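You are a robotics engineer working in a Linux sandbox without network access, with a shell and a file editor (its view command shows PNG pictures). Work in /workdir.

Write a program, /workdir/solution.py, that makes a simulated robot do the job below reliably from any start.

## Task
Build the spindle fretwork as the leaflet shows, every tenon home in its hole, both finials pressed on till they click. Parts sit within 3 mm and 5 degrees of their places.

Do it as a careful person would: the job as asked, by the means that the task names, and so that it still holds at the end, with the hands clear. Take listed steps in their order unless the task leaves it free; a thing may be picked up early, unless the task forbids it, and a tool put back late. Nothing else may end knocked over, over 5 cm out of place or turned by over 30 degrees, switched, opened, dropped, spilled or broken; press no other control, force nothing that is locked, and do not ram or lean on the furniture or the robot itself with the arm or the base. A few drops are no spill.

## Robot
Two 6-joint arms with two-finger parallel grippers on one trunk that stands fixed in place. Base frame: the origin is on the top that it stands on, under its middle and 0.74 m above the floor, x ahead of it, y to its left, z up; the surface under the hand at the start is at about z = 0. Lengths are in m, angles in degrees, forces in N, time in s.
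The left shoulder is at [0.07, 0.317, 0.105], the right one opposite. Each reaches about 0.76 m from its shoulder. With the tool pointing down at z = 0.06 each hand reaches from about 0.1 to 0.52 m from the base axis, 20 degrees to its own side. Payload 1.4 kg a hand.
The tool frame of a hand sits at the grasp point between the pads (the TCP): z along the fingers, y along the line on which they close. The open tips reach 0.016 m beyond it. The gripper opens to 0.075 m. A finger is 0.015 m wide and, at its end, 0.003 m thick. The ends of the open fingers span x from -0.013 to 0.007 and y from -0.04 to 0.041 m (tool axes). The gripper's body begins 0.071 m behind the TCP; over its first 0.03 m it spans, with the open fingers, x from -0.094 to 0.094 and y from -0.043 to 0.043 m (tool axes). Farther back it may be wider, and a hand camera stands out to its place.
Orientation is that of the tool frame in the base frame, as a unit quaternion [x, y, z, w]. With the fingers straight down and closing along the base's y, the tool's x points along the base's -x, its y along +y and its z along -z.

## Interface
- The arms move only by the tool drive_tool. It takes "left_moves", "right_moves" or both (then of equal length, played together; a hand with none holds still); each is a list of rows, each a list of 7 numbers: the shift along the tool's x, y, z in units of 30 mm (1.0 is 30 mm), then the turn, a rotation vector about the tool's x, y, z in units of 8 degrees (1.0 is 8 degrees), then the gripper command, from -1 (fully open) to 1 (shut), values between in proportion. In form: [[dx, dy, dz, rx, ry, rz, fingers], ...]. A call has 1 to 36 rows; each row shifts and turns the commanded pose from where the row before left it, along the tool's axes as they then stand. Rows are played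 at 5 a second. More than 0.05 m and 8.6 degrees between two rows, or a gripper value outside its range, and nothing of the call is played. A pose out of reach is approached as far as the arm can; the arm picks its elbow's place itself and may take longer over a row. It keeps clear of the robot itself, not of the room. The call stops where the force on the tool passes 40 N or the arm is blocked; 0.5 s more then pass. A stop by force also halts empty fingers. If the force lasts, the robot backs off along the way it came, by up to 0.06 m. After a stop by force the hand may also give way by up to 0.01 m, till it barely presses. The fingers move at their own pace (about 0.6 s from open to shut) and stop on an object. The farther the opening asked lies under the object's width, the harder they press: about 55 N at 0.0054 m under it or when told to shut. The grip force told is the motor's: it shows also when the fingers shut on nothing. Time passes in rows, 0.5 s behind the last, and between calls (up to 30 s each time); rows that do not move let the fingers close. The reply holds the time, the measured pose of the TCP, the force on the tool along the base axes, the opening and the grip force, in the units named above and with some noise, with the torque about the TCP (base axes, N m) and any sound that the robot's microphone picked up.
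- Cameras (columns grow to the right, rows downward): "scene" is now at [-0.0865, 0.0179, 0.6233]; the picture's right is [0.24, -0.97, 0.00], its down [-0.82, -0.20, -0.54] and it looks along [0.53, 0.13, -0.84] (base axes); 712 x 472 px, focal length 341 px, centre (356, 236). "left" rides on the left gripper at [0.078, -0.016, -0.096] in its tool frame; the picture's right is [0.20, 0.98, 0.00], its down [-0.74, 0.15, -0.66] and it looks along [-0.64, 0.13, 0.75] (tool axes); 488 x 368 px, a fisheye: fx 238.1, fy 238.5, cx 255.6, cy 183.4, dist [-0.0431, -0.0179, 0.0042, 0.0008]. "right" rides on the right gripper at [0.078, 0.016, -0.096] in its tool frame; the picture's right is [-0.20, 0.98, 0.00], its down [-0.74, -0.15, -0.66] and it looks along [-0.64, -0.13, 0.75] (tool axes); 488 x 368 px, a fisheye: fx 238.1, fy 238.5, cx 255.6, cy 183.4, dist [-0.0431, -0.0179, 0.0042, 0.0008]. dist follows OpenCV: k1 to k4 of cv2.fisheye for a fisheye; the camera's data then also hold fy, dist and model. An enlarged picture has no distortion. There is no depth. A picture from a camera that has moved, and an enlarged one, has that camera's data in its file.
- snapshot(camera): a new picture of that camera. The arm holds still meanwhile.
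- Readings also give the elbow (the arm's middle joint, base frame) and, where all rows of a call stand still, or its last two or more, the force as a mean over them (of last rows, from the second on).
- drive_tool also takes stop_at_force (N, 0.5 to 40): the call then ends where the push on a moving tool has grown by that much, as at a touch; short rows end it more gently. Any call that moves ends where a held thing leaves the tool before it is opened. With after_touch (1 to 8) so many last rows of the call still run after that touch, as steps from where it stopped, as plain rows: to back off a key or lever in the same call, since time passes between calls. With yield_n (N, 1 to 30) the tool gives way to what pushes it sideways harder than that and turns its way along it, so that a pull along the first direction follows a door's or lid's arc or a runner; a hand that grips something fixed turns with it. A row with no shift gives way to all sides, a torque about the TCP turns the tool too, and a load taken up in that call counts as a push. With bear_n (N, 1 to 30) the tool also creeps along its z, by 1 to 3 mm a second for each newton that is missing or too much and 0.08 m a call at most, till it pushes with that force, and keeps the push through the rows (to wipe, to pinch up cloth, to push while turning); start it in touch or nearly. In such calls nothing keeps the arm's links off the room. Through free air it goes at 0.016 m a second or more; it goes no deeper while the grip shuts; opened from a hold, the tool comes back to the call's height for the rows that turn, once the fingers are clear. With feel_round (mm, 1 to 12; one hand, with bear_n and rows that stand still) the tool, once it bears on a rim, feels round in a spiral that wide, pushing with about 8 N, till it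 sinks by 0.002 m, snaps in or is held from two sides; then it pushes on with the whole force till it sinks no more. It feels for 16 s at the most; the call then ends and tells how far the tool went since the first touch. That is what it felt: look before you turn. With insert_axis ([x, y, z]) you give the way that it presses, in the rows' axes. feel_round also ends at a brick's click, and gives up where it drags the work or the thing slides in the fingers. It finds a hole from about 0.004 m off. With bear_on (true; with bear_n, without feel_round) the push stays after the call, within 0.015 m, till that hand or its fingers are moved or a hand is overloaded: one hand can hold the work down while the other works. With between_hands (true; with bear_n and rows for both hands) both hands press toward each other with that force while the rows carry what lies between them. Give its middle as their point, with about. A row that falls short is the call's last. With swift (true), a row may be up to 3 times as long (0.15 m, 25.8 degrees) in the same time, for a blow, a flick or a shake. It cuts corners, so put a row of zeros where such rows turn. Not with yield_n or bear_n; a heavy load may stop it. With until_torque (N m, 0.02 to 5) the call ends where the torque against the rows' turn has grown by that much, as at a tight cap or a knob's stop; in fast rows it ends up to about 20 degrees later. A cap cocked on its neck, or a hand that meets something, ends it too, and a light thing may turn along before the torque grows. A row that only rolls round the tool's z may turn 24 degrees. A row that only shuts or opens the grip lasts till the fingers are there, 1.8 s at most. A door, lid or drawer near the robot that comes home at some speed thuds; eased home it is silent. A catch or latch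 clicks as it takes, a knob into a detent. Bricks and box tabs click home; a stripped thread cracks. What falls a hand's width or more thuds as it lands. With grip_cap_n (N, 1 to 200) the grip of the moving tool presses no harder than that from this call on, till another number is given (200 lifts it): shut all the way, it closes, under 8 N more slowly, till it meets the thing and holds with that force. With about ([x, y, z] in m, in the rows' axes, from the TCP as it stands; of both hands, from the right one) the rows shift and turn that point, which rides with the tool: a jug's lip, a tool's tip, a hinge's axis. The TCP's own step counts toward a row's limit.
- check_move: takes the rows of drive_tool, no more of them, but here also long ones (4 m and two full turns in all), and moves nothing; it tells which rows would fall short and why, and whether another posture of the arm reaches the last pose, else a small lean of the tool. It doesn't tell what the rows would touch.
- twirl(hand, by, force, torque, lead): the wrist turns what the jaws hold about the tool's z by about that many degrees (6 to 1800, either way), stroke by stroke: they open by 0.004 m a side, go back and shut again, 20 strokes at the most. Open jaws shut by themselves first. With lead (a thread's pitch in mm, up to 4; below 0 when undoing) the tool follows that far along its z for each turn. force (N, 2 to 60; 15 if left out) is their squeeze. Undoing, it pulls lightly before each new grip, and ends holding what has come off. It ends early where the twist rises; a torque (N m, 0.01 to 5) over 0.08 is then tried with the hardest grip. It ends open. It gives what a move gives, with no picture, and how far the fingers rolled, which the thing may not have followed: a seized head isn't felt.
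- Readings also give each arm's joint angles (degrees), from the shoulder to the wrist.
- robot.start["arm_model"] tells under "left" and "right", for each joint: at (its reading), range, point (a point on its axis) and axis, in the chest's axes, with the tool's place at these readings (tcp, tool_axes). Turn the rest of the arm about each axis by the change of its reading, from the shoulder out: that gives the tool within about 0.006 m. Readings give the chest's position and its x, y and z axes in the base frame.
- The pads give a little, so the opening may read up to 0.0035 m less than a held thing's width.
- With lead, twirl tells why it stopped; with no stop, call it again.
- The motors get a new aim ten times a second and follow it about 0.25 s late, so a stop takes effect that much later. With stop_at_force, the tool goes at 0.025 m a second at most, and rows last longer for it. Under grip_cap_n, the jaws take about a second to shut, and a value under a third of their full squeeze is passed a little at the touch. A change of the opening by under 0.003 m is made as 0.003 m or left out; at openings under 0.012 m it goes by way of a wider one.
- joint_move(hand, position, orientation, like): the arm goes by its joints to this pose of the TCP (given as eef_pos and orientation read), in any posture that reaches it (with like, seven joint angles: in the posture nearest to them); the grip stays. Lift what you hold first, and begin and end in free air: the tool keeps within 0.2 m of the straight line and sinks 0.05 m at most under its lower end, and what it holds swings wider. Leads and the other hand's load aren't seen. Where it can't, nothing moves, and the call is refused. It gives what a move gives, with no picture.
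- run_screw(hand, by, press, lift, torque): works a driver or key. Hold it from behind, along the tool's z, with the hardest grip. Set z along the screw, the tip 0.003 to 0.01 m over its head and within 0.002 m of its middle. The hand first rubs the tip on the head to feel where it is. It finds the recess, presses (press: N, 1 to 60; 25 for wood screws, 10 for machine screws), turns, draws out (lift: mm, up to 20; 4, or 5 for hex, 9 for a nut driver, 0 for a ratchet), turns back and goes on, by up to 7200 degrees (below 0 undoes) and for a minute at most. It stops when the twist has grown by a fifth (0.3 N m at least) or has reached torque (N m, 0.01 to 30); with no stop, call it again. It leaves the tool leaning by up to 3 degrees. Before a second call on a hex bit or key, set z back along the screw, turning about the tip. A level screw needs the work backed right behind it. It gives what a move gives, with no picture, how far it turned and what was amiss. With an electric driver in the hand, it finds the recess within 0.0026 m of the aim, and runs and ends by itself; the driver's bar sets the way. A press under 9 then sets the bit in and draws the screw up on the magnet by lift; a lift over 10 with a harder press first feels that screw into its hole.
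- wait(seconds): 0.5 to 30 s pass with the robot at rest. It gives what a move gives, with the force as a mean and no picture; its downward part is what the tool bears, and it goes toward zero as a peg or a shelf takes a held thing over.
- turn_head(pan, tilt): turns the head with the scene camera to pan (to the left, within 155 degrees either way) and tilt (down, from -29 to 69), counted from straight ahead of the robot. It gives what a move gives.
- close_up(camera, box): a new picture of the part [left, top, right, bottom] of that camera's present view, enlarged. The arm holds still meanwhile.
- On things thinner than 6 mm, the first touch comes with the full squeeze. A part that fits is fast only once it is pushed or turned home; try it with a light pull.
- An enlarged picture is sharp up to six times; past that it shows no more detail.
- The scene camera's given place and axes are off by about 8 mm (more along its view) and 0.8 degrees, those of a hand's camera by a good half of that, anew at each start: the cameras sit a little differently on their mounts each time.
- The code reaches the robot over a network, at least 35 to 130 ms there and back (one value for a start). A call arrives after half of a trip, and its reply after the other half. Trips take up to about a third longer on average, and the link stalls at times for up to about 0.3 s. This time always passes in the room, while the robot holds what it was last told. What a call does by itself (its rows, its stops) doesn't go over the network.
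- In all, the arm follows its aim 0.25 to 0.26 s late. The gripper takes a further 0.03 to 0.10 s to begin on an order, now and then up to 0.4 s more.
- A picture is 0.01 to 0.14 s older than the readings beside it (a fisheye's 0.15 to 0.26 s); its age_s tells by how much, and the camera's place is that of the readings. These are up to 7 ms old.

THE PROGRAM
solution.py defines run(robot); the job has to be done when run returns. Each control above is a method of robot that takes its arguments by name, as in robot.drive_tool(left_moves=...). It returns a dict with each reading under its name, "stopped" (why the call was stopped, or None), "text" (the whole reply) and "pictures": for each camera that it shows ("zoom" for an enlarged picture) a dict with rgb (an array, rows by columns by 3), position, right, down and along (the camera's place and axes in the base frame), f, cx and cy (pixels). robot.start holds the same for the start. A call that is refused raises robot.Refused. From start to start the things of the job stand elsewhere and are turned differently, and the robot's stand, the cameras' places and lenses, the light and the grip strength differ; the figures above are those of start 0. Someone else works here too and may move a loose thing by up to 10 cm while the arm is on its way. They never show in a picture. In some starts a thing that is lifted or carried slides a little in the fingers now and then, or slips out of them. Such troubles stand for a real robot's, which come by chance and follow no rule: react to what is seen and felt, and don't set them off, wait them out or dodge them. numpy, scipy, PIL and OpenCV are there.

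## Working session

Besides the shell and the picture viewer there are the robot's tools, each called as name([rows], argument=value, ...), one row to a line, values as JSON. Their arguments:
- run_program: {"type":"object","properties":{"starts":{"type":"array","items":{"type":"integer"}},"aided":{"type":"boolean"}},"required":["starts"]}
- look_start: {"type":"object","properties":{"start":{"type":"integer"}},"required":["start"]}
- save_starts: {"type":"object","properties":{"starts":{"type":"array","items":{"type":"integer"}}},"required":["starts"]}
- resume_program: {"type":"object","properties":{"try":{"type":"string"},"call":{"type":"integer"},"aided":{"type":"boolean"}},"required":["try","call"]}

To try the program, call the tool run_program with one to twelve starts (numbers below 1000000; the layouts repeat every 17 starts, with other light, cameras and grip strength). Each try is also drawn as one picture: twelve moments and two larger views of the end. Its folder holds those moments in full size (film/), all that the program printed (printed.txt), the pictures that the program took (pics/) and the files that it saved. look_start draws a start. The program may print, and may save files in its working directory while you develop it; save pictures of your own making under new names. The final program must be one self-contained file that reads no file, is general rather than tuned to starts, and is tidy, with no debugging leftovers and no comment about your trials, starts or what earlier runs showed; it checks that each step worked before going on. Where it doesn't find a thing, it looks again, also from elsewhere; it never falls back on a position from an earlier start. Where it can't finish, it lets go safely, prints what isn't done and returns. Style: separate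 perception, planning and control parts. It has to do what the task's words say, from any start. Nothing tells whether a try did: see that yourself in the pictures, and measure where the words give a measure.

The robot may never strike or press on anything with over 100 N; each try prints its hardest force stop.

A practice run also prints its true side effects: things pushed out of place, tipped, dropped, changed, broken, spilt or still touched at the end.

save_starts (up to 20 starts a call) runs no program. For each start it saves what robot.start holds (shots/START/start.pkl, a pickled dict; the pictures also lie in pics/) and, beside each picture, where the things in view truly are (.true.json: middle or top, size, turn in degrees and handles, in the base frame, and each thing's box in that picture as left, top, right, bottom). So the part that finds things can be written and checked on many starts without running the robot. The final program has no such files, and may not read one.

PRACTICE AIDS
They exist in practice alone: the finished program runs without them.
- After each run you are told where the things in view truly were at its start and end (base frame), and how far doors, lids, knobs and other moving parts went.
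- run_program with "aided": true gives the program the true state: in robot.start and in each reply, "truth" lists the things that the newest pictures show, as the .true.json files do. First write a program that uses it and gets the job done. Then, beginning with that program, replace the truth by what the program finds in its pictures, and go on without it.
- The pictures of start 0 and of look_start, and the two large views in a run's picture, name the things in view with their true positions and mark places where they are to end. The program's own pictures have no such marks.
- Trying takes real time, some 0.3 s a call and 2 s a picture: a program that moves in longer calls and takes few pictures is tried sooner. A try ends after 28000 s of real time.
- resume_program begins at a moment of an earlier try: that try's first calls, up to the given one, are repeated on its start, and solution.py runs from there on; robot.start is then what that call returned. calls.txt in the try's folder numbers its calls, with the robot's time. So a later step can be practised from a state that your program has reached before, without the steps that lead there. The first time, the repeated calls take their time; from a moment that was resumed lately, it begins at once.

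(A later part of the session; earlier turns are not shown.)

```bash
cd /workdir && awk '{n=substr($1,2)+0; if(n>=360 && n<=531) print}' runs/032_start66/log.txt | awk '{n=substr($1,2)+0; if((n>=360&&n<=374) || n>=453) print}' | grep -v "fit scene \(post\|spin\|low\|high\)" | cut -c1-210 | head -70
```

```text
#360    fit s bottom rail q0.95 n152 s3 d0.4/0.2 
#360    try s post q0.84 n150 s0 o0.97 [275.6  50.2  24. ]  
#360   judge scene post True h [0.] tip [-0.2 -0.5] home True  TRUE [279.  42.  95.] tilt 0
#360    try s post q0.80 n138 s2 o0.95 [277.2 349.9  23.8]  
#360   judge scene post True h [-0.1] tip [-0.  -1.1] home True  TRUE [283. 342.  95.] tilt 0
#360    try s spindle q0.92 n120 s2 o0.91 [275.7 150.9  24.6]  
#360   judge scene spindle True h [0.1] tip [ 0.5 -0.3] home True  TRUE [281. 143.  86.] tilt 0
#360    try s spindle q0.92 n114 s1 o0.90 [276.5 250.   23.7]  
#360   judge scene spindle True h [-0.1] tip [-0.3 -0.6] home True  TRUE [282. 242.  86.] tilt 0
#360    try s low dowel q0.93 n80 s2 o0.61 [275.6 100.8  25.5]  
#360   judge scene low dowel True h [0.2] tip [0.3 0.2] home True  TRUE [280.  93.  86.] tilt 0
#360    try s low dowel q0.88 n118 s2 o0.91 [276.2 300.7  24. ]  
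#360   judge scene low dowel True h [-0.] tip [-0.1  0.6] home True  TRUE [282. 292.  86.] tilt 0
#360    try s high dowel q0.86 n118 s1 o0.91 [275.9 200.7  23.6]  
#360   judge scene high dowel True h [-0.1] tip [ 0.2 -0.2] home True  TRUE [281. 193.  86.] tilt 0
#360    try s ball q0.92 n36 s0 o0.77 [275.8 100.8  67.1]  
#360   judge scene ball True h [-0.1] tip  home True  TRUE [280.  93.  67.] tilt 0
#360    try s ball q0.12 n53 s2 o1.00 [275.9 201.1 173.7]  NO
#360    try s ball q0.08 n47 s9 o0.96 [274.4 196.9 171.7]  NO
#360   judge scene ball False h [0.] tip  home False  TRUE [280.  93.  67.] tilt 0
#360 open [('ball', 4), ('ball', 6), ('top rail', 4)]
#360 search {'ball': 2}
#363    fit l rack q0.93 n135 s1 d1.3/0.2 
#365    try s finial q0.26 n104 s9 o1.00 [ 414.8 -306.1   12.3] ball:0.15 fini:0.23 NO
#365    try s ball q0.35 n95 s6 o1.00 [ 413.8 -268.4   14.9] fini:0.08 ball:0.32 NO
#367    fit l bottom rail q0.86 n83 s6 d4.2/0.4 
#367    fit l rack q0.99 n37 s2 d0.3/0.2 
#367    fit l top rail q0.89 n91 s7 d1.3/0.3 
#367    fit l rack q0.93 n47 s3 d0.7/0.1 
#368    try l ball q0.92 n70 s2 o0.69 [330.6 275.8  12.9] ball:0.91 fini:0.48 
#369    try l finial q0.37 n101 s7 o1.00 [587.5 132.9  12.4] ball:0.24 fini:0.34 NO
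#369    try l ball q0.50 n85 s3 o1.00 [558.3 129.2  15. ] fini:0.25 ball:0.49 NO
#370    try l finial q0.33 n69 s4 o0.67 [565.9 179.7  12.1] ball:0.21 fini:0.32 NO
#370    try l ball q0.43 n85 s3 o1.00 [563.2 141.5  15.1] fini:0.20 ball:0.42 NO
#371    try l finial q0.59 n27 s22 o0.24 [533.9 -33.7  11.9] ball:0.20 fini:0.50 
#371    try l ball q0.57 n56 s12 o1.00 [595.5 -17.6  15.7] fini:0.30 ball:0.52 
#372    try l finial q0.29 n82 s14 o1.00 [599.1  -3.1  12.2] ball:0.14 fini:0.24 NO
#372    try l ball q0.63 n84 s18 o1.00 [597.8  21.5  15.8] fini:0.15 ball:0.56 
#374 RESULT bott 9, post 9, low  8, spin 9, high 8, spin 9, low  10, post 8, ball 8, ball 10, ball 8, top  11, fini 10, fini 7, rack 9
#374 == advance ball 4 t=623
#374 == advance ball 4 t=623
#374 pick left ball tilt12 w29 merit -2.7 at [132.2 165.6  12.9]
#453    fit l high dowel q0.71 n158 s0 d0.7/0.1 
#453    fit l spindle q0.93 n184 s2 d0.3/0.3 
#453    fit l spindle q0.90 n179 s1 d0.4/0.1 
#453    try l ball q0.97 n68 s11 o0.76 [277.  199.5 109. ]  
#453   judge left ball True h [-0.1] tip  home True  TRUE [281. 192. 109.] tilt 1
#453 == advance ball 6 t=755
#453 pick left ball tilt12 w29 merit -3.2 at [331.5 275.5  13. ]
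#456    fit l ball q0.92 n151 s0 d0.4/0.3 
#458    fit l ball q0.82 n143 s1 d0.8/0.3 
#462    fit l ball q0.82 n162 s1 d0.6/1.7 
#462 picked gap 29.5 off [ 0.5  0.1 -0.2] axis 1.6
#462 == advance ball 6 t=769
#462 put left ball tilt12 w29 merit -1.1 at [331.4 276.1  24. ] -> [277.1 299.9  67. ]
#464    fit l ball q0.81 n135 s1 d0.1/0.5 
#464    fit l low dowel q0.98 n157 s1 d1.5/0.3 
#464    fit l post q0.72 n226 s2 d0.6/0.1 
#464    fit l spindle q0.93 n144 s3 d0.4/0.3 
#464    fit l bottom rail q1.00 n30 s3 d0.7/0.2 
#464   over seat [ -2.3  -0.6 123. ] lean 0.2 doubt 0.6
#467    fit l ball q0.79 n146 s0 d0.1/0.1 
#467    fit l ball+ q0.81 n152 s1 d0.1/2.3 
#467    fit l low dowel q0.98 n149 s1 d0.7/0.2 
#467    fit l post q0.73 n216 s1 d0.5/0.1 
#467    fit l spindle q0.96 n137 s1 d0.2/0.1 
#467    fit l bottom rail q1.00 n31 s3 d0.6/0.2 
#467   over seat [  0.6  -0.2 103.2] lean 0.1 doubt 0.5
#472   push end 109.0 firm inf most 7 -> 114.5 | 115.1:1N(0,-1;0) 113.4:2N(-1,0;0) 112.9:8N(1,0;1) 114.3:-1N(1,0;1)
#474    fit l ball q0.78 n142 s0 d0.1/0.1 
```

```bash
cd /workdir && cat exp/mont.py exp/raw.py && ls runs/032_start66 | head -20 && ls runs/032_start66 | grep -E "ov0(368|456|458|462|464|467)" ; python exp/mont.py runs/032_start66 3 1.2 368 456 458 462 464 467
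```

```text
import sys,os
from PIL import Image
import numpy as np
def mont(files,out,cols=2,gain=1.0,size=None):
    ims=[Image.open(f).convert('RGB') if isinstance(f,str) else Image.fromarray(f) for f in files]
    if size: ims=[i.resize((size,int(size*i.height/i.width))) for i in ims]
    w=max(i.width for i in ims); h=max(i.height for i in ims); rows=(len(ims)+cols-1)//cols
    W=Image.new('RGB',(w*cols,h*rows))
    for j,im in enumerate(ims): W.paste(im,((j%cols)*w,(j//cols)*h))
    a=np.asarray(W)/255.
    Image.fromarray((a**(1/gain)*255).astype(np.uint8)).save(out)
def name(d,n):
    if n.isdigit(): return '%s/ov%04d.jpg'%(d,int(n))
    return f'{d}/{n}.png' if os.path.exists(f'{d}/{n}.png') else f'{d}/{n}.jpg'
if __name__=='__main__':
    d=sys.argv[1]; mont([name(d,n) for n in sys.argv[4:]],'/workdir/pics/m.png',int(sys.argv[2]),float(sys.argv[3]))
import glob,os
def raw(d,n):
    ov=sorted(int(os.path.basename(f)[2:6]) for f in glob.glob(d+'/ov*.jpg')); z=sorted(glob.glob(d+'/pics/*_zoom.png'),key=lambda f:int(os.path.basename(f).split('_')[0]))
    return z[ov.index(n)]
calls.txt
film
film.png
log.txt
ov0005.jpg
ov0006.jpg
ov0007.jpg
ov0008.jpg
ov0009.jpg
ov0010.jpg
ov0011.jpg
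ov0012.jpg
ov0013.jpg
ov0014.jpg
ov0015.jpg
ov0016.jpg
ov0017.jpg
ov0018.jpg
ov0019.jpg
ov0021.jpg
ov0368.jpg
ov0456.jpg
ov0458.jpg
ov0462.jpg
ov0464.jpg
ov0467.jpg
```

View /workdir/pics/m.png

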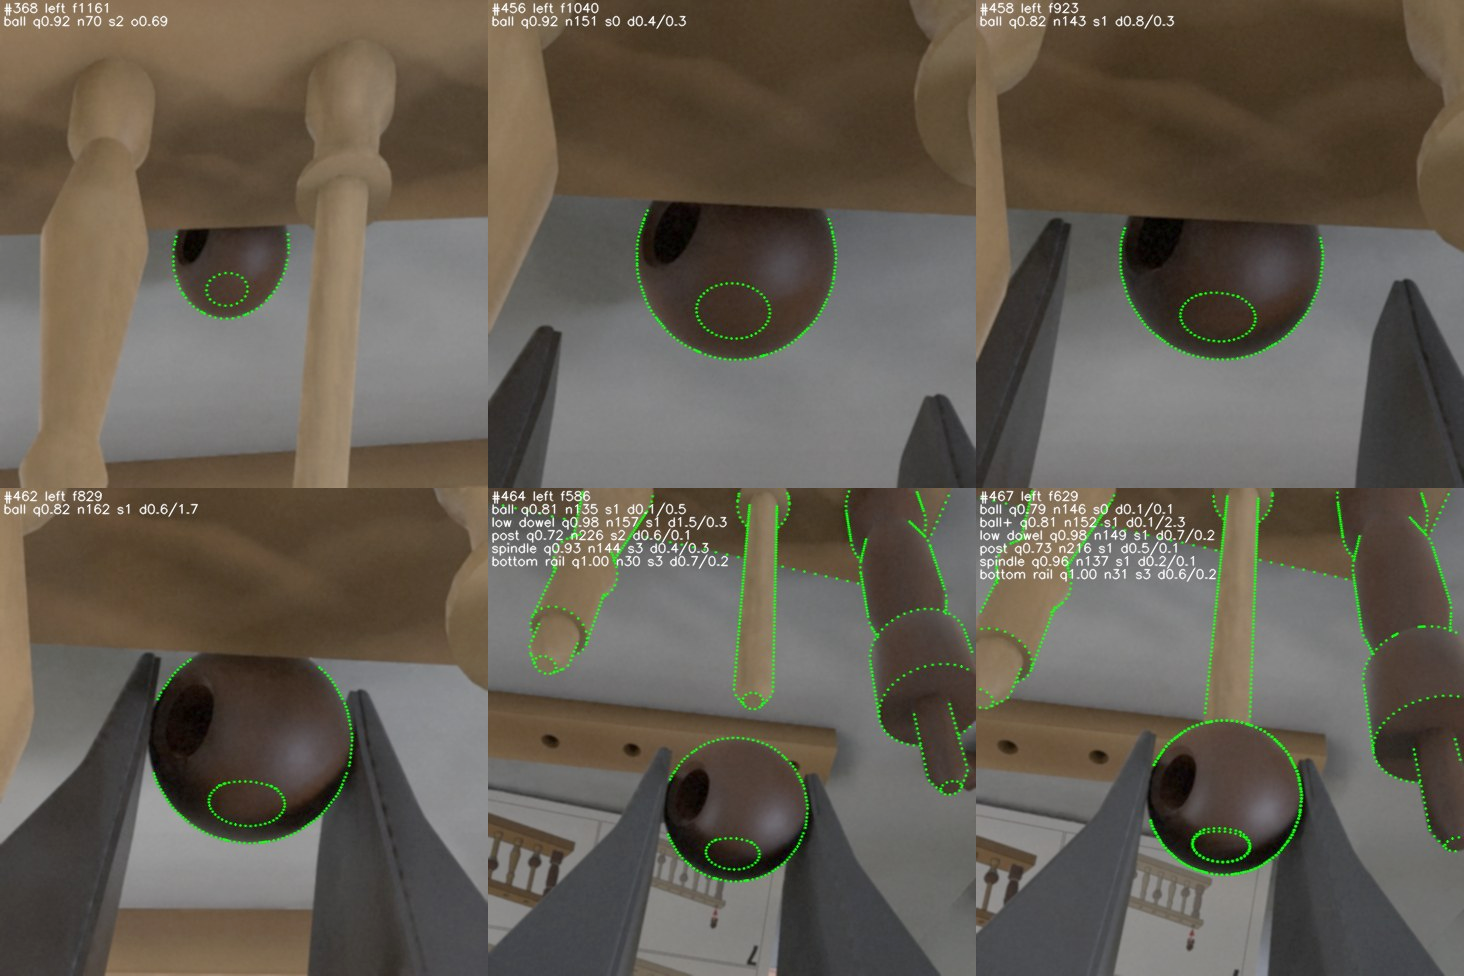

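```bash
cd /workdir && cat src/a_geometry.py src/c1_align.py
```

```text
"""Builds the spindle fretwork: posts, spindles, dowels, balls, top rail, finials.

Parts of this file: geometry, arm model, perception, planning, control, the job.
Lengths are in metres and angles in radians unless a name says otherwise.
Poses are 4 x 4 matrices; small changes of pose are (shift, rotation vector).
"""
import collections
import contextlib
import copy
import functools
import itertools

import cv2
import numpy as np
from scipy.spatial import ConvexHull
from scipy.spatial.distance import cdist
from scipy.spatial.transform import Rotation

# ======================================================================================
# Geometry
# ======================================================================================

MM = 1e-3
DEG = np.pi / 180
UP = np.array([0.0, 0.0, 1.0])
OUTLINE, CREASE, RIM, GREY = range(4)


def unit(v):
    return v / (np.linalg.norm(v, axis=-1, keepdims=True) + 1e-12)


def heading(angle):
    return np.array([np.cos(angle), np.sin(angle), 0.0])


def rot_x(a):
    c, s = np.cos(a), np.sin(a)
    return np.array([[1, 0, 0], [0, c, -s], [0, s, c]])


def rot_y(a):
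    c, s = np.cos(a), np.sin(a)
    return np.array([[c, 0, s], [0, 1, 0], [-s, 0, c]])


def rot_z(a):
    c, s = np.cos(a), np.sin(a)
    return np.array([[c, -s, 0], [s, c, 0], [0, 0, 1]])


def rot_exp(w):
    return cv2.Rodrigues(np.array(w, float))[0]


def rot_log(R):
    w = 0.5 * np.array([R[2, 1] - R[1, 2], R[0, 2] - R[2, 0], R[1, 0] - R[0, 1]])
    sine, cosine = np.linalg.norm(w), (np.trace(R) - 1) / 2
    if cosine < -0.9:
        return Rotation.from_matrix(R).as_rotvec()
    return w if sine < 1e-9 else w * np.arctan2(sine, cosine) / sine


def angle_between(a, b):
    return np.arctan2(np.linalg.norm(np.cross(a, b)), np.dot(a, b))


def rot_onto(a, b):
    """The shortest turn that takes direction a to direction b."""
    axis = np.cross(a, b)
    if np.linalg.norm(axis) < 1e-9:
        axis = np.cross(a, [0.6, 0.8, 0.0]) + np.cross(a, [0.0, 0.0, 0.1])
    return rot_exp(unit(axis) * angle_between(a, b))


def pose(R=None, p=None):
    T = np.eye(4)
    if R is not None:
        T[:3, :3] = R
    if p is not None:
        T[:3, 3] = p
    return T


def inverse(T):
    return pose(T[:3, :3].T, -T[:3, :3].T @ T[:3, 3])


def carry(T, points):
    return np.asarray(points, float) @ T[:3, :3].T + T[:3, 3]


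def pose_exp(change):
    return pose(rot_exp(change[3:]), change[:3])


def pose_log(T):
    return np.r_[T[:3, 3], rot_log(T[:3, :3])]


def shifted(T, shift):
    return pose(T[:3, :3], T[:3, 3] + shift)


def blend(A, B, t):
    turn = rot_log(A[:3, :3].T @ B[:3, :3])
    return pose(A[:3, :3] @ rot_exp(t * turn), (1 - t) * A[:3, 3] + t * B[:3, 3])


def stride(a, b):
    """The size of a move between two poses, with turns counted at a hand's length."""
    change = pose_log(inverse(a) @ b)
    return max(np.linalg.norm(change[:3]), 0.25 * np.linalg.norm(change[3:]))


def spread(shift, turn):
    """Covariance of a pose from its deviations in mm and degrees (one or three of each)."""
    return np.diag(np.r_[np.ones(3) * shift * MM, np.ones(3) * turn * DEG] ** 2)


def respread(cov, T):
    """Covariance of pose F @ T, given that of pose F."""
    R, p = T[:3, :3], T[:3, 3]
    A = np.zeros((6, 6))
    A[:3, :3] = A[3:, 3:] = R.T
    A[:3, 3:] = R.T @ np.cross(np.eye(3), p).T
    return A @ cov @ A.T


class Turned:
    """A solid of revolution about z. The profile (radius, height; mm) runs counter-clockwise."""

    CELL = 0.25 * MM
    BORDER = 25 * MM

    def __init__(self, profile):
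        self.profile = np.array(profile, float) * MM
        self.steps = np.diff(self.profile, axis=0)
        self.normals = unit(self.steps[:, ::-1] * [1, -1])
        self.radius = self.profile[:, 0].max()
        self.low, self.high = self.profile[:, 1].min(), self.profile[:, 1].max()
        self.middle = np.array([0, 0, (self.low + self.high) / 2])
        self.reach = np.hypot(self.radius, (self.high - self.low) / 2)
        self.field = self._distance_field()

    def _distance_field(self):
        r, h = np.meshgrid(np.arange(0, self.radius + self.BORDER, self.CELL),
                           np.arange(self.low - self.BORDER, self.high + self.BORDER, self.CELL))
        nearest, inside = np.full(r.shape, np.inf), np.zeros(r.shape, bool)
        for (r0, h0), (dr, dh) in zip(self.profile, self.steps):
            t = np.clip(((r - r0) * dr + (h - h0) * dh) / (dr * dr + dh * dh), 0, 1)
            nearest = np.minimum(nearest, np.hypot(r - r0 - t * dr, h - h0 - t * dh))
            if dh:
                inside ^= ((h0 > h) != (h0 + dh > h)) & (r < r0 + (h - h0) * dr / dh)
        return np.where(inside, -nearest, nearest)

    def distance(self, points):
        r = np.hypot(points[..., 0], points[..., 1]) / self.CELL
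        h = (points[..., 2] - self.low + self.BORDER) / self.CELL
        col = np.clip(np.rint(r), 0, self.field.shape[1] - 1)
        row = np.clip(np.rint(h), 0, self.field.shape[0] - 1)
        return self.field[row.astype(int), col.astype(int)] + 0.8 * self.CELL * np.hypot(r - col, h - row)

    def hides(self, eye, points, margin):
        """Which points have their line of sight to the eye cut by this solid, grown by margin."""
        ray, size = eye - points, self.radius + max(margin, 0)
        a = (ray[:, :2] ** 2).sum(1) + 1e-12
        mid = -(ray[:, :2] * points[:, :2]).sum(1) / a
        half = np.sqrt(np.maximum(mid ** 2 - ((points[:, :2] ** 2).sum(1) - size ** 2) / a, 0))
        ends = (np.array([self.low - margin, self.high + margin]) - points[:, 2:]) / (ray[:, 2:] + 1e-12)
        first = np.maximum(np.maximum(mid - half, ends.min(1)), 2 * max(margin, 0) / np.linalg.norm(ray, axis=1))
        last = np.minimum(np.minimum(mid + half, ends.max(1)), 1)
        hit = last > first
        t = first[hit, None] + (last - first)[hit, None] * np.linspace(0.02, 0.98, 20)
        hit[hit] = self.distance(points[hit, None] + t[..., None] * ray[hit, None]).min(1, initial=1) < margin
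        return hit

    def contour(self, eye, step):
        """Edge points seen from the eye: (points, tangents, outward directions, kinds)."""
        away, bearing = max(np.hypot(eye[0], eye[1]), 1e-6), np.arctan2(eye[1], eye[0])
        count, ring = len(self.steps), np.allclose(self.profile[0], self.profile[-1])
        pieces = []

        def spin(rh, angles):
            return np.c_[rh[..., 0] * np.cos(angles), rh[..., 0] * np.sin(angles), rh[..., 1] + 0 * angles]

        for i, (start, run, normal) in enumerate(zip(self.profile, self.steps, self.normals)):
            if normal[0] > 0.05:
                cosine = (normal @ start - normal[1] * eye[2]) / (normal[0] * away)
                n = max(1, round(np.linalg.norm(run) / step))
                for side in (-1, 1) if abs(cosine) < 0.97 else ():
                    angles = np.full(n, bearing + side * np.arccos(cosine))
                    along = start + run * ((np.arange(n) + 0.5) / n)[:, None]
                    pieces.append((spin(along, angles), spin(run, angles), spin(normal, angles), np.full(n, OUTLINE)))
            if i == 0 and not ring:
                continue
            before = self.normals[(i - 1) % count]
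            bend = np.arctan2(before[0] * normal[1] - before[1] * normal[0], before @ normal)
            n = max(12, round(2 * np.pi * start[0] / step))
            angles = (np.arange(n) + 0.5) * 2 * np.pi / n
            sight = np.c_[away * np.cos(angles) - start[0], np.full(n, eye[2] - start[1])]
            facing = sight @ np.array([before, normal]).T > 0
            bore = min(before[0], normal[0]) < -0.95
            outline = (facing[:, 0] != facing[:, 1]) & (bend > 0)
            crease = facing.all(1) & (bend > 0) & (bore or bend > 60 * DEG)
            keep = outline | crease
            angles = angles[keep] + bearing
            outward = np.array([-1.0, 0.0]) if bore else before + normal
            kinds = np.where(bore, RIM, np.where(outline[keep], OUTLINE, CREASE))
            pieces.append((spin(start, angles), spin(np.array([1.0, 0.0]), angles + np.pi / 2),
                           spin(outward, angles), kinds))
        pieces = [np.concatenate(column) for column in zip(*pieces)]
        seen = ~self.hides(eye, pieces[0], -0.3 * MM)
        return [column[seen] for column in pieces]

    def spheres(self):
        """Balls (x, y, z, radius) that stand in for the solid in clearance checks."""
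        heights = np.linspace(self.low + 4 * MM, self.high - 4 * MM, max(2, int((self.high - self.low) / (8 * MM))))
        probes = np.c_[np.full(len(heights), self.radius), 0 * heights, heights]
        return np.c_[probes * UP, self.radius - np.maximum(self.distance(probes), 0)]


class Convex:
    """The convex hull of some corners."""

    def __init__(self, corners):
        self.corners = np.array(corners, float)
        self.faces = np.unique(ConvexHull(self.corners).equations.round(7), axis=0)
        self.middle = (self.corners.min(0) + self.corners.max(0)) / 2
        self.reach = np.linalg.norm(self.corners - self.middle, axis=1).max()

    def distance(self, points):
        return (points @ self.faces[:, :3].T + self.faces[:, 3]).max(-1)

    def hides(self, eye, points, margin):
        ray = eye - points
        height = points @ self.faces[:, :3].T + self.faces[:, 3] - margin
        slope = ray @ self.faces[:, :3].T + 1e-12
        t = -height / slope
        first = np.maximum(np.where(slope < 0, t, 0).max(1), 4 * max(margin, 0) / np.linalg.norm(ray, axis=1))
        return np.minimum(np.where(slope > 0, t, 1).min(1), 1) > first


class Bar(Convex):
    """A block, long in x, with its origin under its middle and a row of holes in its top."""

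    def __init__(self, size, holes=(), bore=0.0):
        self.size = np.array(size, float) * MM
        self.half = self.size / 2
        self.holes = np.array([[x * MM, 0, self.size[2]] for x in holes]).reshape(-1, 3)
        self.bore = bore * MM
        super().__init__(np.array(list(itertools.product((-1, 1), (-1, 1), (0, 2)))) * self.half)

    def distance(self, points):
        beyond = np.abs(points - self.middle) - self.half
        return np.linalg.norm(np.maximum(beyond, 0), axis=-1) + np.minimum(beyond.max(-1), 0)

    def contour(self, eye, step):
        axes, sight, pieces = np.eye(3), eye - self.middle, []
        for a, sb, sc in itertools.product(range(3), (-1, 1), (-1, 1)):
            b, c = (a + 1) % 3, (a + 2) % 3
            facing = int(sb * sight[b] > self.half[b]) + int(sc * sight[c] > self.half[c])
            n = max(4, round(self.size[a] / step / (2 if a == 0 else 1))) if facing else 0
            outward = sb * axes[b] + sc * axes[c]
            along = ((np.arange(n) + 0.5) / n * 2 - 1)[:, None] * axes[a]
            pieces.append((self.middle + (along + outward) * self.half, np.tile(axes[a], (n, 1)),
                           np.tile(outward, (n, 1)), np.full(n, OUTLINE if facing == 1 else CREASE)))
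        n = max(12, round(2 * np.pi * self.bore / step))
        spokes = np.array([heading(a) for a in np.arange(n) * 2 * np.pi / n])
        for hole in self.holes if sight[2] > self.half[2] else ():
            pieces.append((hole + self.bore * spokes, np.cross(UP, spokes), -spokes, np.full(n, RIM)))
        return [np.concatenate(column) for column in zip(*pieces)]

    def spheres(self):
        r = self.half[2]
        grid = itertools.product(np.linspace(r - self.half[0], self.half[0] - r, 25), (r - self.half[1], 0, self.half[1] - r))
        return np.array([[x, y, r, r] for x, y in grid])


class Jaws:
    """The outline of both open fingers in the tool's frame, as the hand's camera sees it; corners are those of one (mm)."""

    def __init__(self, corners):
        self.corners = [np.array(corners) * (1, sign, 1) * MM for sign in (-1, 1)]
        self.middle, self.reach = np.zeros(3), 50 * MM

    def contour(self, eye, step):
        pieces = []
        for corners in self.corners:
            for start, end in zip(corners, corners[1:]):
                n = max(2, round(np.linalg.norm(end - start) / step / (1 if end[2] + start[2] > 0 else 2)))
                points = start + (end - start) * ((np.arange(n) + 0.5) / n)[:, None]
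                pieces.append((points, np.tile(unit(end - start), (n, 1)), points - corners.mean(0), np.full(n, GREY)))
        return [np.concatenate(column) for column in zip(*pieces)]


class Cloud:
    """A set of balls (x, y, z, radius)."""

    def __init__(self, balls):
        self.balls = np.asarray(balls, float)
        self.middle = self.balls[:, :3].mean(0)
        self.reach = (np.linalg.norm(self.balls[:, :3] - self.middle, axis=1) + self.balls[:, 3]).max()

    def distance(self, points):
        return (cdist(points, self.balls[:, :3]) - self.balls[:, 3]).min(1)

    def hides(self, eye, points, margin):
        rays, centres = unit(points - eye), self.balls[:, :3] - eye
        along = rays @ centres.T
        near = (centres ** 2).sum(1) - along ** 2 < (self.balls[:, 3] + margin) ** 2
        return (near & (along > 0) & (along < np.linalg.norm(points - eye, axis=1)[:, None])).any(1)


# The kit. Rods have their origin at the lower shoulder, balls in the middle, finials at the mouth.
TENON = [(0, -19), (3.3, -19), (5, -16), (5, 0)]
TIP = [(4.9, 138), (2.5, 142.8), (0, 142.8)]


def dowel_shape(collar):
    return Turned(TENON + [(8.8, 0), (8.8, 8.2), (6.5, 13.7), (6.5, collar - 6), (9.5, collar - 2), (9.5, collar),
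                           (5, collar)] + TIP)


SHAPES = {
    "post": Turned(TENON + [(14, 0), (14, 26), (9, 33.4), (12.4, 50), (12.4, 80), (9, 97), (14, 104.2), (14, 130),
                            (4.7, 130), (4.7, 155), (2.4, 160), (0, 160)]),
    "spindle": Turned(TENON + [(8.6, 0), (8.8, 12.3), (6, 18.3), (11.5, 40), (6, 87.7), (9, 96.6), (7, 103.8), (7, 129),
                               (5, 129)] + TIP),
    "low dowel": dowel_shape(30),
    "high dowel": dowel_shape(72),
    "ball": Turned([(5.3, -11.5), (6.8, -13)] + [(15 * np.cos(a), 15 * np.sin(a)) for a in np.linspace(-60, 60, 11) * DEG]
                   + [(6.8, 13), (5.3, 11.5), (5.3, -11.5)]),
    "finial": Turned([(0, 14), (5.2, 14), (5.2, 1), (6.2, 0), (12, 0), (12, 12.3), (8, 16), (12, 24.4), (9, 33.7), (1.2, 41),
                      (0, 41)]),
    "bottom rail": Bar((350, 70, 24), range(-150, 151, 50), 5.3),
    "top rail": Bar((350, 40, 18), range(-150, 151, 50), 5.5),
    "rack": Bar((260, 60, 26), (-99, -33, 33, 99), 5.3),
    "fingers": Jaws([(-44.8, 39.2, -28), (-6.9, 37.2, 14.3), (4.4, 37.8, 16.7), (6.4, 39.8, 15), (5.8, 44.9, -11.4),
                     (6.1, 57.3, -42)]),
}
RODS = ("post", "spindle", "low dowel", "high dowel")


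# ======================================================================================
# Perception: laying a shape over a picture
# ======================================================================================

def woodness(rgb):
    """How much redder than grey each colour is: near 0 on the table, 0.3 to 0.6 on wood."""
    return (2 * rgb[..., 0] - rgb[..., 1] - rgb[..., 2]) / (rgb.sum(-1) + 12)


def is_wood(redness):
    return np.clip((redness - 0.08) / 0.12, 0, 1)


class View:
    """A distortion-free picture. Points handed to it are in its camera's frame."""

    def __init__(self, picture, balance):
        self.focal, self.centre = picture["f"], np.array([picture["cx"], picture["cy"]])
        self.size = np.array(picture["rgb"].shape[1::-1])
        self.rgb = cv2.GaussianBlur(picture["rgb"].astype(np.float32), (0, 0), 0.9) * np.float32(balance)
        red, green, blue = cv2.split(self.rgb)
        self.colour = cv2.merge([(red + green + blue) / 3, 1.2 * (red - blue), 1.2 * (red - green)])
        self.traits = cv2.merge([np.log(self.colour[..., 0] + 10), woodness(self.rgb)])

    def project(self, points):
        return points[..., :2] / np.maximum(points[..., 2:], 5 * MM) * self.focal + self.centre

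    def holds(self, pixels, border=3):
        return ((pixels > border) & (pixels < self.size - 1 - border)).all(-1)

    @staticmethod
    def read(image, pixels):
        return cv2.remap(image, pixels.astype(np.float32), None, cv2.INTER_LINEAR, borderMode=cv2.BORDER_REPLICATE)

    def edge_likeness(self, pixels, normals, kinds, across, scale):
        """From 0 to 1: how well the colours on both sides of each pixel suit an edge of that kind; scale: pixels to a metre."""
        steps = (-across, across, -max(2.5 * across, 2.5 * MM * scale))
        inner, outer, deep = (self.read(self.traits, pixels + step * normals) for step in steps)
        darker, redder = inner[..., 0] - outer[..., 0], inner[..., 1] - outer[..., 1]
        contrast = np.tanh(np.hypot(darker / 0.25, redder / 0.15))
        parting = np.clip(redder / 0.15, 0, 1)
        likeness = np.where(kinds == OUTLINE, contrast * (0.6 + 0.4 * parting), 0.6 * contrast * (1 - 0.7 * parting))
        likeness = np.where(kinds == RIM, np.tanh(np.maximum(darker, 0) / 0.35), likeness)
        # Colour washes out in the sheen along the edge of a dark part and is lost in deep shadow.
        wood, black = is_wood(inner[..., 1]), np.clip((np.log(40) - inner[..., 0]) / 0.5, 0, 1)
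        may_be_wood = np.maximum(wood, 0.75 * np.maximum(is_wood(deep[..., 1]), black))
        return np.where(kinds == GREY, contrast * (1 - wood) * np.where(darker < 0, 1, 0.6), likeness * may_be_wood)


def camera_pose(picture):
    u, _, v = np.linalg.svd(np.c_[picture["right"], picture["down"], picture["along"]])
    return pose(u @ v, picture["position"])


class Trace:
    """The edges that a shape at pose T should show in a view; screens are (shape, pose) that may hide it."""

    def __init__(self, view, shape, T, screens=(), pitch=5.0):
        self.view, self.T = view, T
        eye = inverse(T)[:3, 3]
        self.scale = view.focal / max(np.linalg.norm(eye - shape.middle), 0.06)
        points, tangents, outward, kinds = shape.contour(eye, max(pitch / self.scale, shape.reach / 120))
        seen = carry(T, points)
        keep = (seen[:, 2] > 0.02) & view.holds(view.project(seen))
        self.share = keep.mean() if len(keep) else 0.0
        for screen, place in screens:
            back = inverse(place)
            keep[keep] = ~screen.hides(back[:3, 3], carry(back, seen[keep]), 1.2 * MM)
        self.open_share = keep.mean() if len(keep) else 0.0
        self.points, self.kinds, seen = points[keep], kinds[keep], seen[keep]
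        self.pixels = view.project(seen)
        along = unit(view.project(seen + 1e-4 * tangents[keep] @ T[:3, :3].T) - self.pixels)
        out = view.project(seen + 1e-4 * outward[keep] @ T[:3, :3].T) - self.pixels
        self.normals = along[:, ::-1] * [1, -1]
        self.normals *= np.where((self.normals * out).sum(1) < 0, -1, 1)[:, None]
        pull = np.c_[self.normals, -(self.normals * seen[:, :2]).sum(1) / seen[:, 2]] * view.focal / seen[:, 2:] @ T[:3, :3]
        self.slopes = np.c_[pull, np.cross(self.points, pull)]

    def __len__(self):
        return len(self.points)

    def likeness(self, poses, across, most=140):
        """Mean edge likeness of these edge points for each of many poses."""
        pick = slice(None, None, 1 + len(self) // most)
        scores = []
        for part in np.array_split(poses, 1 + len(poses) // 4000):
            pixels = self.view.project(self.points[pick] @ part[:, :3, :3].transpose(0, 2, 1) + part[:, None, :3, 3])
            score = self.view.edge_likeness(pixels, self.normals[pick], self.kinds[pick], across, self.scale)
            scores.append(np.where(self.view.holds(pixels, 0), score, 0.2).mean(1))
        return np.concatenate(scores)

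    def find_edges(self, leeway):
        """For each edge point, the offset (pixels, outward) of the best edge near it and a weight."""
        view, rows = self.view, np.arange(len(self))
        t = np.arange(-int(2.5 * leeway) - 3, int(2.5 * leeway) + 4)
        normals = self.normals[:, None]
        line, side = self.pixels[:, None] + normals * t[:, None], normals[..., ::-1] * [1.5, -1.5]
        colours = sum(view.read(view.colour, line + k * side) for k in (-1, 0, 1))
        steep = np.linalg.norm(colours[:, 2:] - colours[:, :-2], axis=2)
        peaks = (steep[:, 1:-1] >= steep[:, 2:]) & (steep[:, 1:-1] > steep[:, :-2])
        sharp = np.tanh(steep[:, 1:-1] / (colours[:, 2:-2, 0] + 40) / 0.1)
        merit = peaks * sharp * view.edge_likeness(line[:, 2:-2], normals, self.kinds[:, None], 2.5 + view.focal / 2500, self.scale)
        best = (merit * np.exp(-0.5 * (t[2:-2] / leeway) ** 2)).argmax(1)
        a, b, c = (steep[rows, best + k] for k in range(3))
        return t[best + 2] + np.clip(0.5 * (a - c) / np.minimum(a - 2 * b + c, -1e-6), -1, 1), np.tanh(merit[rows, best] / 0.3)


class Fit:
    """A shape's pose T in a view, with what the edges alone say about its change from the anchor pose."""

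    def __init__(self, T, anchor=None, information=None, pull=None, quality=0.0, edges=0, surprise=0.0, open_share=0.0):
        self.T, self.anchor, self.information, self.pull = T, anchor, information, pull
        self.quality, self.edges, self.surprise, self.open_share = quality, edges, surprise, open_share

    @property
    def merit(self):
        return self.quality - 0.004 * self.surprise

    @property
    def in_sight(self):
        return self.edges >= 25

    @property
    def good(self):
        return self.in_sight and self.quality > 0.55 and self.surprise < 25

    @property
    def fair(self):
        return self.in_sight and self.quality > 0.42 and self.surprise < 12


def many_poses(T, changes):
    poses = np.tile(np.eye(4), (len(changes), 1, 1))
    poses[:, :3, :3], poses[:, :3, 3] = Rotation.from_rotvec(changes[:, 3:]).as_matrix(), changes[:, :3]
    return T @ poses


def search(trace, cov):
    """Likely poses around the traced one, by a random search that narrows; also the leeway left (pixels)."""
    values, vectors = np.linalg.eigh(cov)
    root = vectors * np.sqrt(np.maximum(values, 0))
    effect, mix = np.linalg.eigh(root.T @ trace.slopes.T @ trace.slopes @ root / len(trace))
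    effect, modes = np.sqrt(np.maximum(effect, 1e-9)), root @ mix
    level = effect.max()
    if level < 2.5:
        return [trace.T], max(2.0, 1.5 * level)
    rng = np.random.default_rng(0)
    kept, draws = np.zeros((1, 6)), int(np.clip(12 * np.prod(np.maximum(effect / 6, 1)), 400, 4000))
    while level > 1.5:
        noise = rng.normal(size=(draws, 6)) * np.minimum(1.3 * level / effect, 1.3) * (effect > 0.7)
        trial = np.r_[kept, kept[np.arange(draws) % len(kept)] + noise]
        across = float(np.clip(level / 2, 2, max(2, 3.5 * MM * trace.scale)))
        score = trace.likeness(many_poses(trace.T, trial @ modes.T), across) - 0.003 * (trial ** 2).sum(1)
        kept, level = [], level * 0.55
        for candidate in trial[np.argsort(-score)[:150]]:
            if len(kept) < 8 and all(np.linalg.norm((candidate - other) * effect) > 0.7 * level + 2 for other in kept):
                kept.append(candidate)
        kept, draws = np.array(kept), 500
    return list(many_poses(trace.T, kept[:3] @ modes.T)), 4.0


def refine(view, shape, expected, cov, T, screens, leeway):
    """Pulls the pose T onto the nearest edges, held by the expected pose and its covariance."""
    stiffness = np.zeros((7, 7))
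    stiffness[:6, :6], stiffness[6, 6] = np.linalg.inv(cov + spread(0.01, 0.001)), 1 / 0.3 ** 2
    for leeway in (leeway, leeway, 0.7 * leeway + 0.5, 2.2, 1.8, 1.5):
        trace = Trace(view, shape, T, screens)
        if len(trace) < 12:
            return Fit(T)
        offsets, merit = trace.find_edges(leeway)
        slopes = np.c_[trace.slopes, np.isin(trace.kinds, (OUTLINE, GREY))]
        gone, step = np.r_[pose_log(inverse(expected) @ T), 0], np.zeros(7)
        noise = np.hypot(0.3, 0.06 * MM * trace.scale) * np.sqrt(max(1, len(trace) / 80))
        for _ in range(5):
            weights = merit / (1 + ((offsets - slopes @ step) / (0.45 * leeway)) ** 2) ** 1.5 / noise ** 2
            information = (slopes.T * weights) @ slopes
            step = np.linalg.solve(information + stiffness, (slopes.T * weights) @ offsets - stiffness @ gone)
        T = T @ pose_exp(step[:6])
    pull = (slopes.T * weights) @ offsets
    bias = information[:6, 6] / (information[6, 6] + stiffness[6, 6])
    telling = np.where((trace.kinds == CREASE) | (trace.kinds == RIM) & isinstance(shape, Turned), 0.2, 1.0)
    close = np.abs(offsets - slopes @ step) < 0.9 + 0.1 * MM * trace.scale
    total = (gone + step)[:6]
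    return Fit(T, trace.T, information[:6, :6] - np.outer(bias, information[6, :6]), pull[:6] - bias * pull[6],
               np.average(close * merit, weights=telling), len(trace), total @ stiffness[:6, :6] @ total, trace.open_share)


def align(view, shape, expected, cov, screens=()):
    """The best fit of a shape that is expected at some pose, give or take the covariance."""
    target = carry(expected, shape.middle)

    def in_the_way(screen, T):
        middle = carry(T, screen.middle)
        along = np.clip(middle @ target / (target @ target), 0, 1)
        return np.linalg.norm(middle - along * target) < screen.reach + shape.reach + 0.02

    screens = [screen for screen in screens if in_the_way(*screen)]
    trace = Trace(view, shape, expected, screens)
    if len(trace) < 12:
        return Fit(expected)
    roam = cov.copy()
    if isinstance(shape, Turned):
        roam[5], roam[:, 5] = 0, 0
    starts, leeway = search(trace, roam)
    return max((refine(view, shape, expected, cov, T, screens, leeway) for T in starts), key=lambda fit: fit.merit)
```

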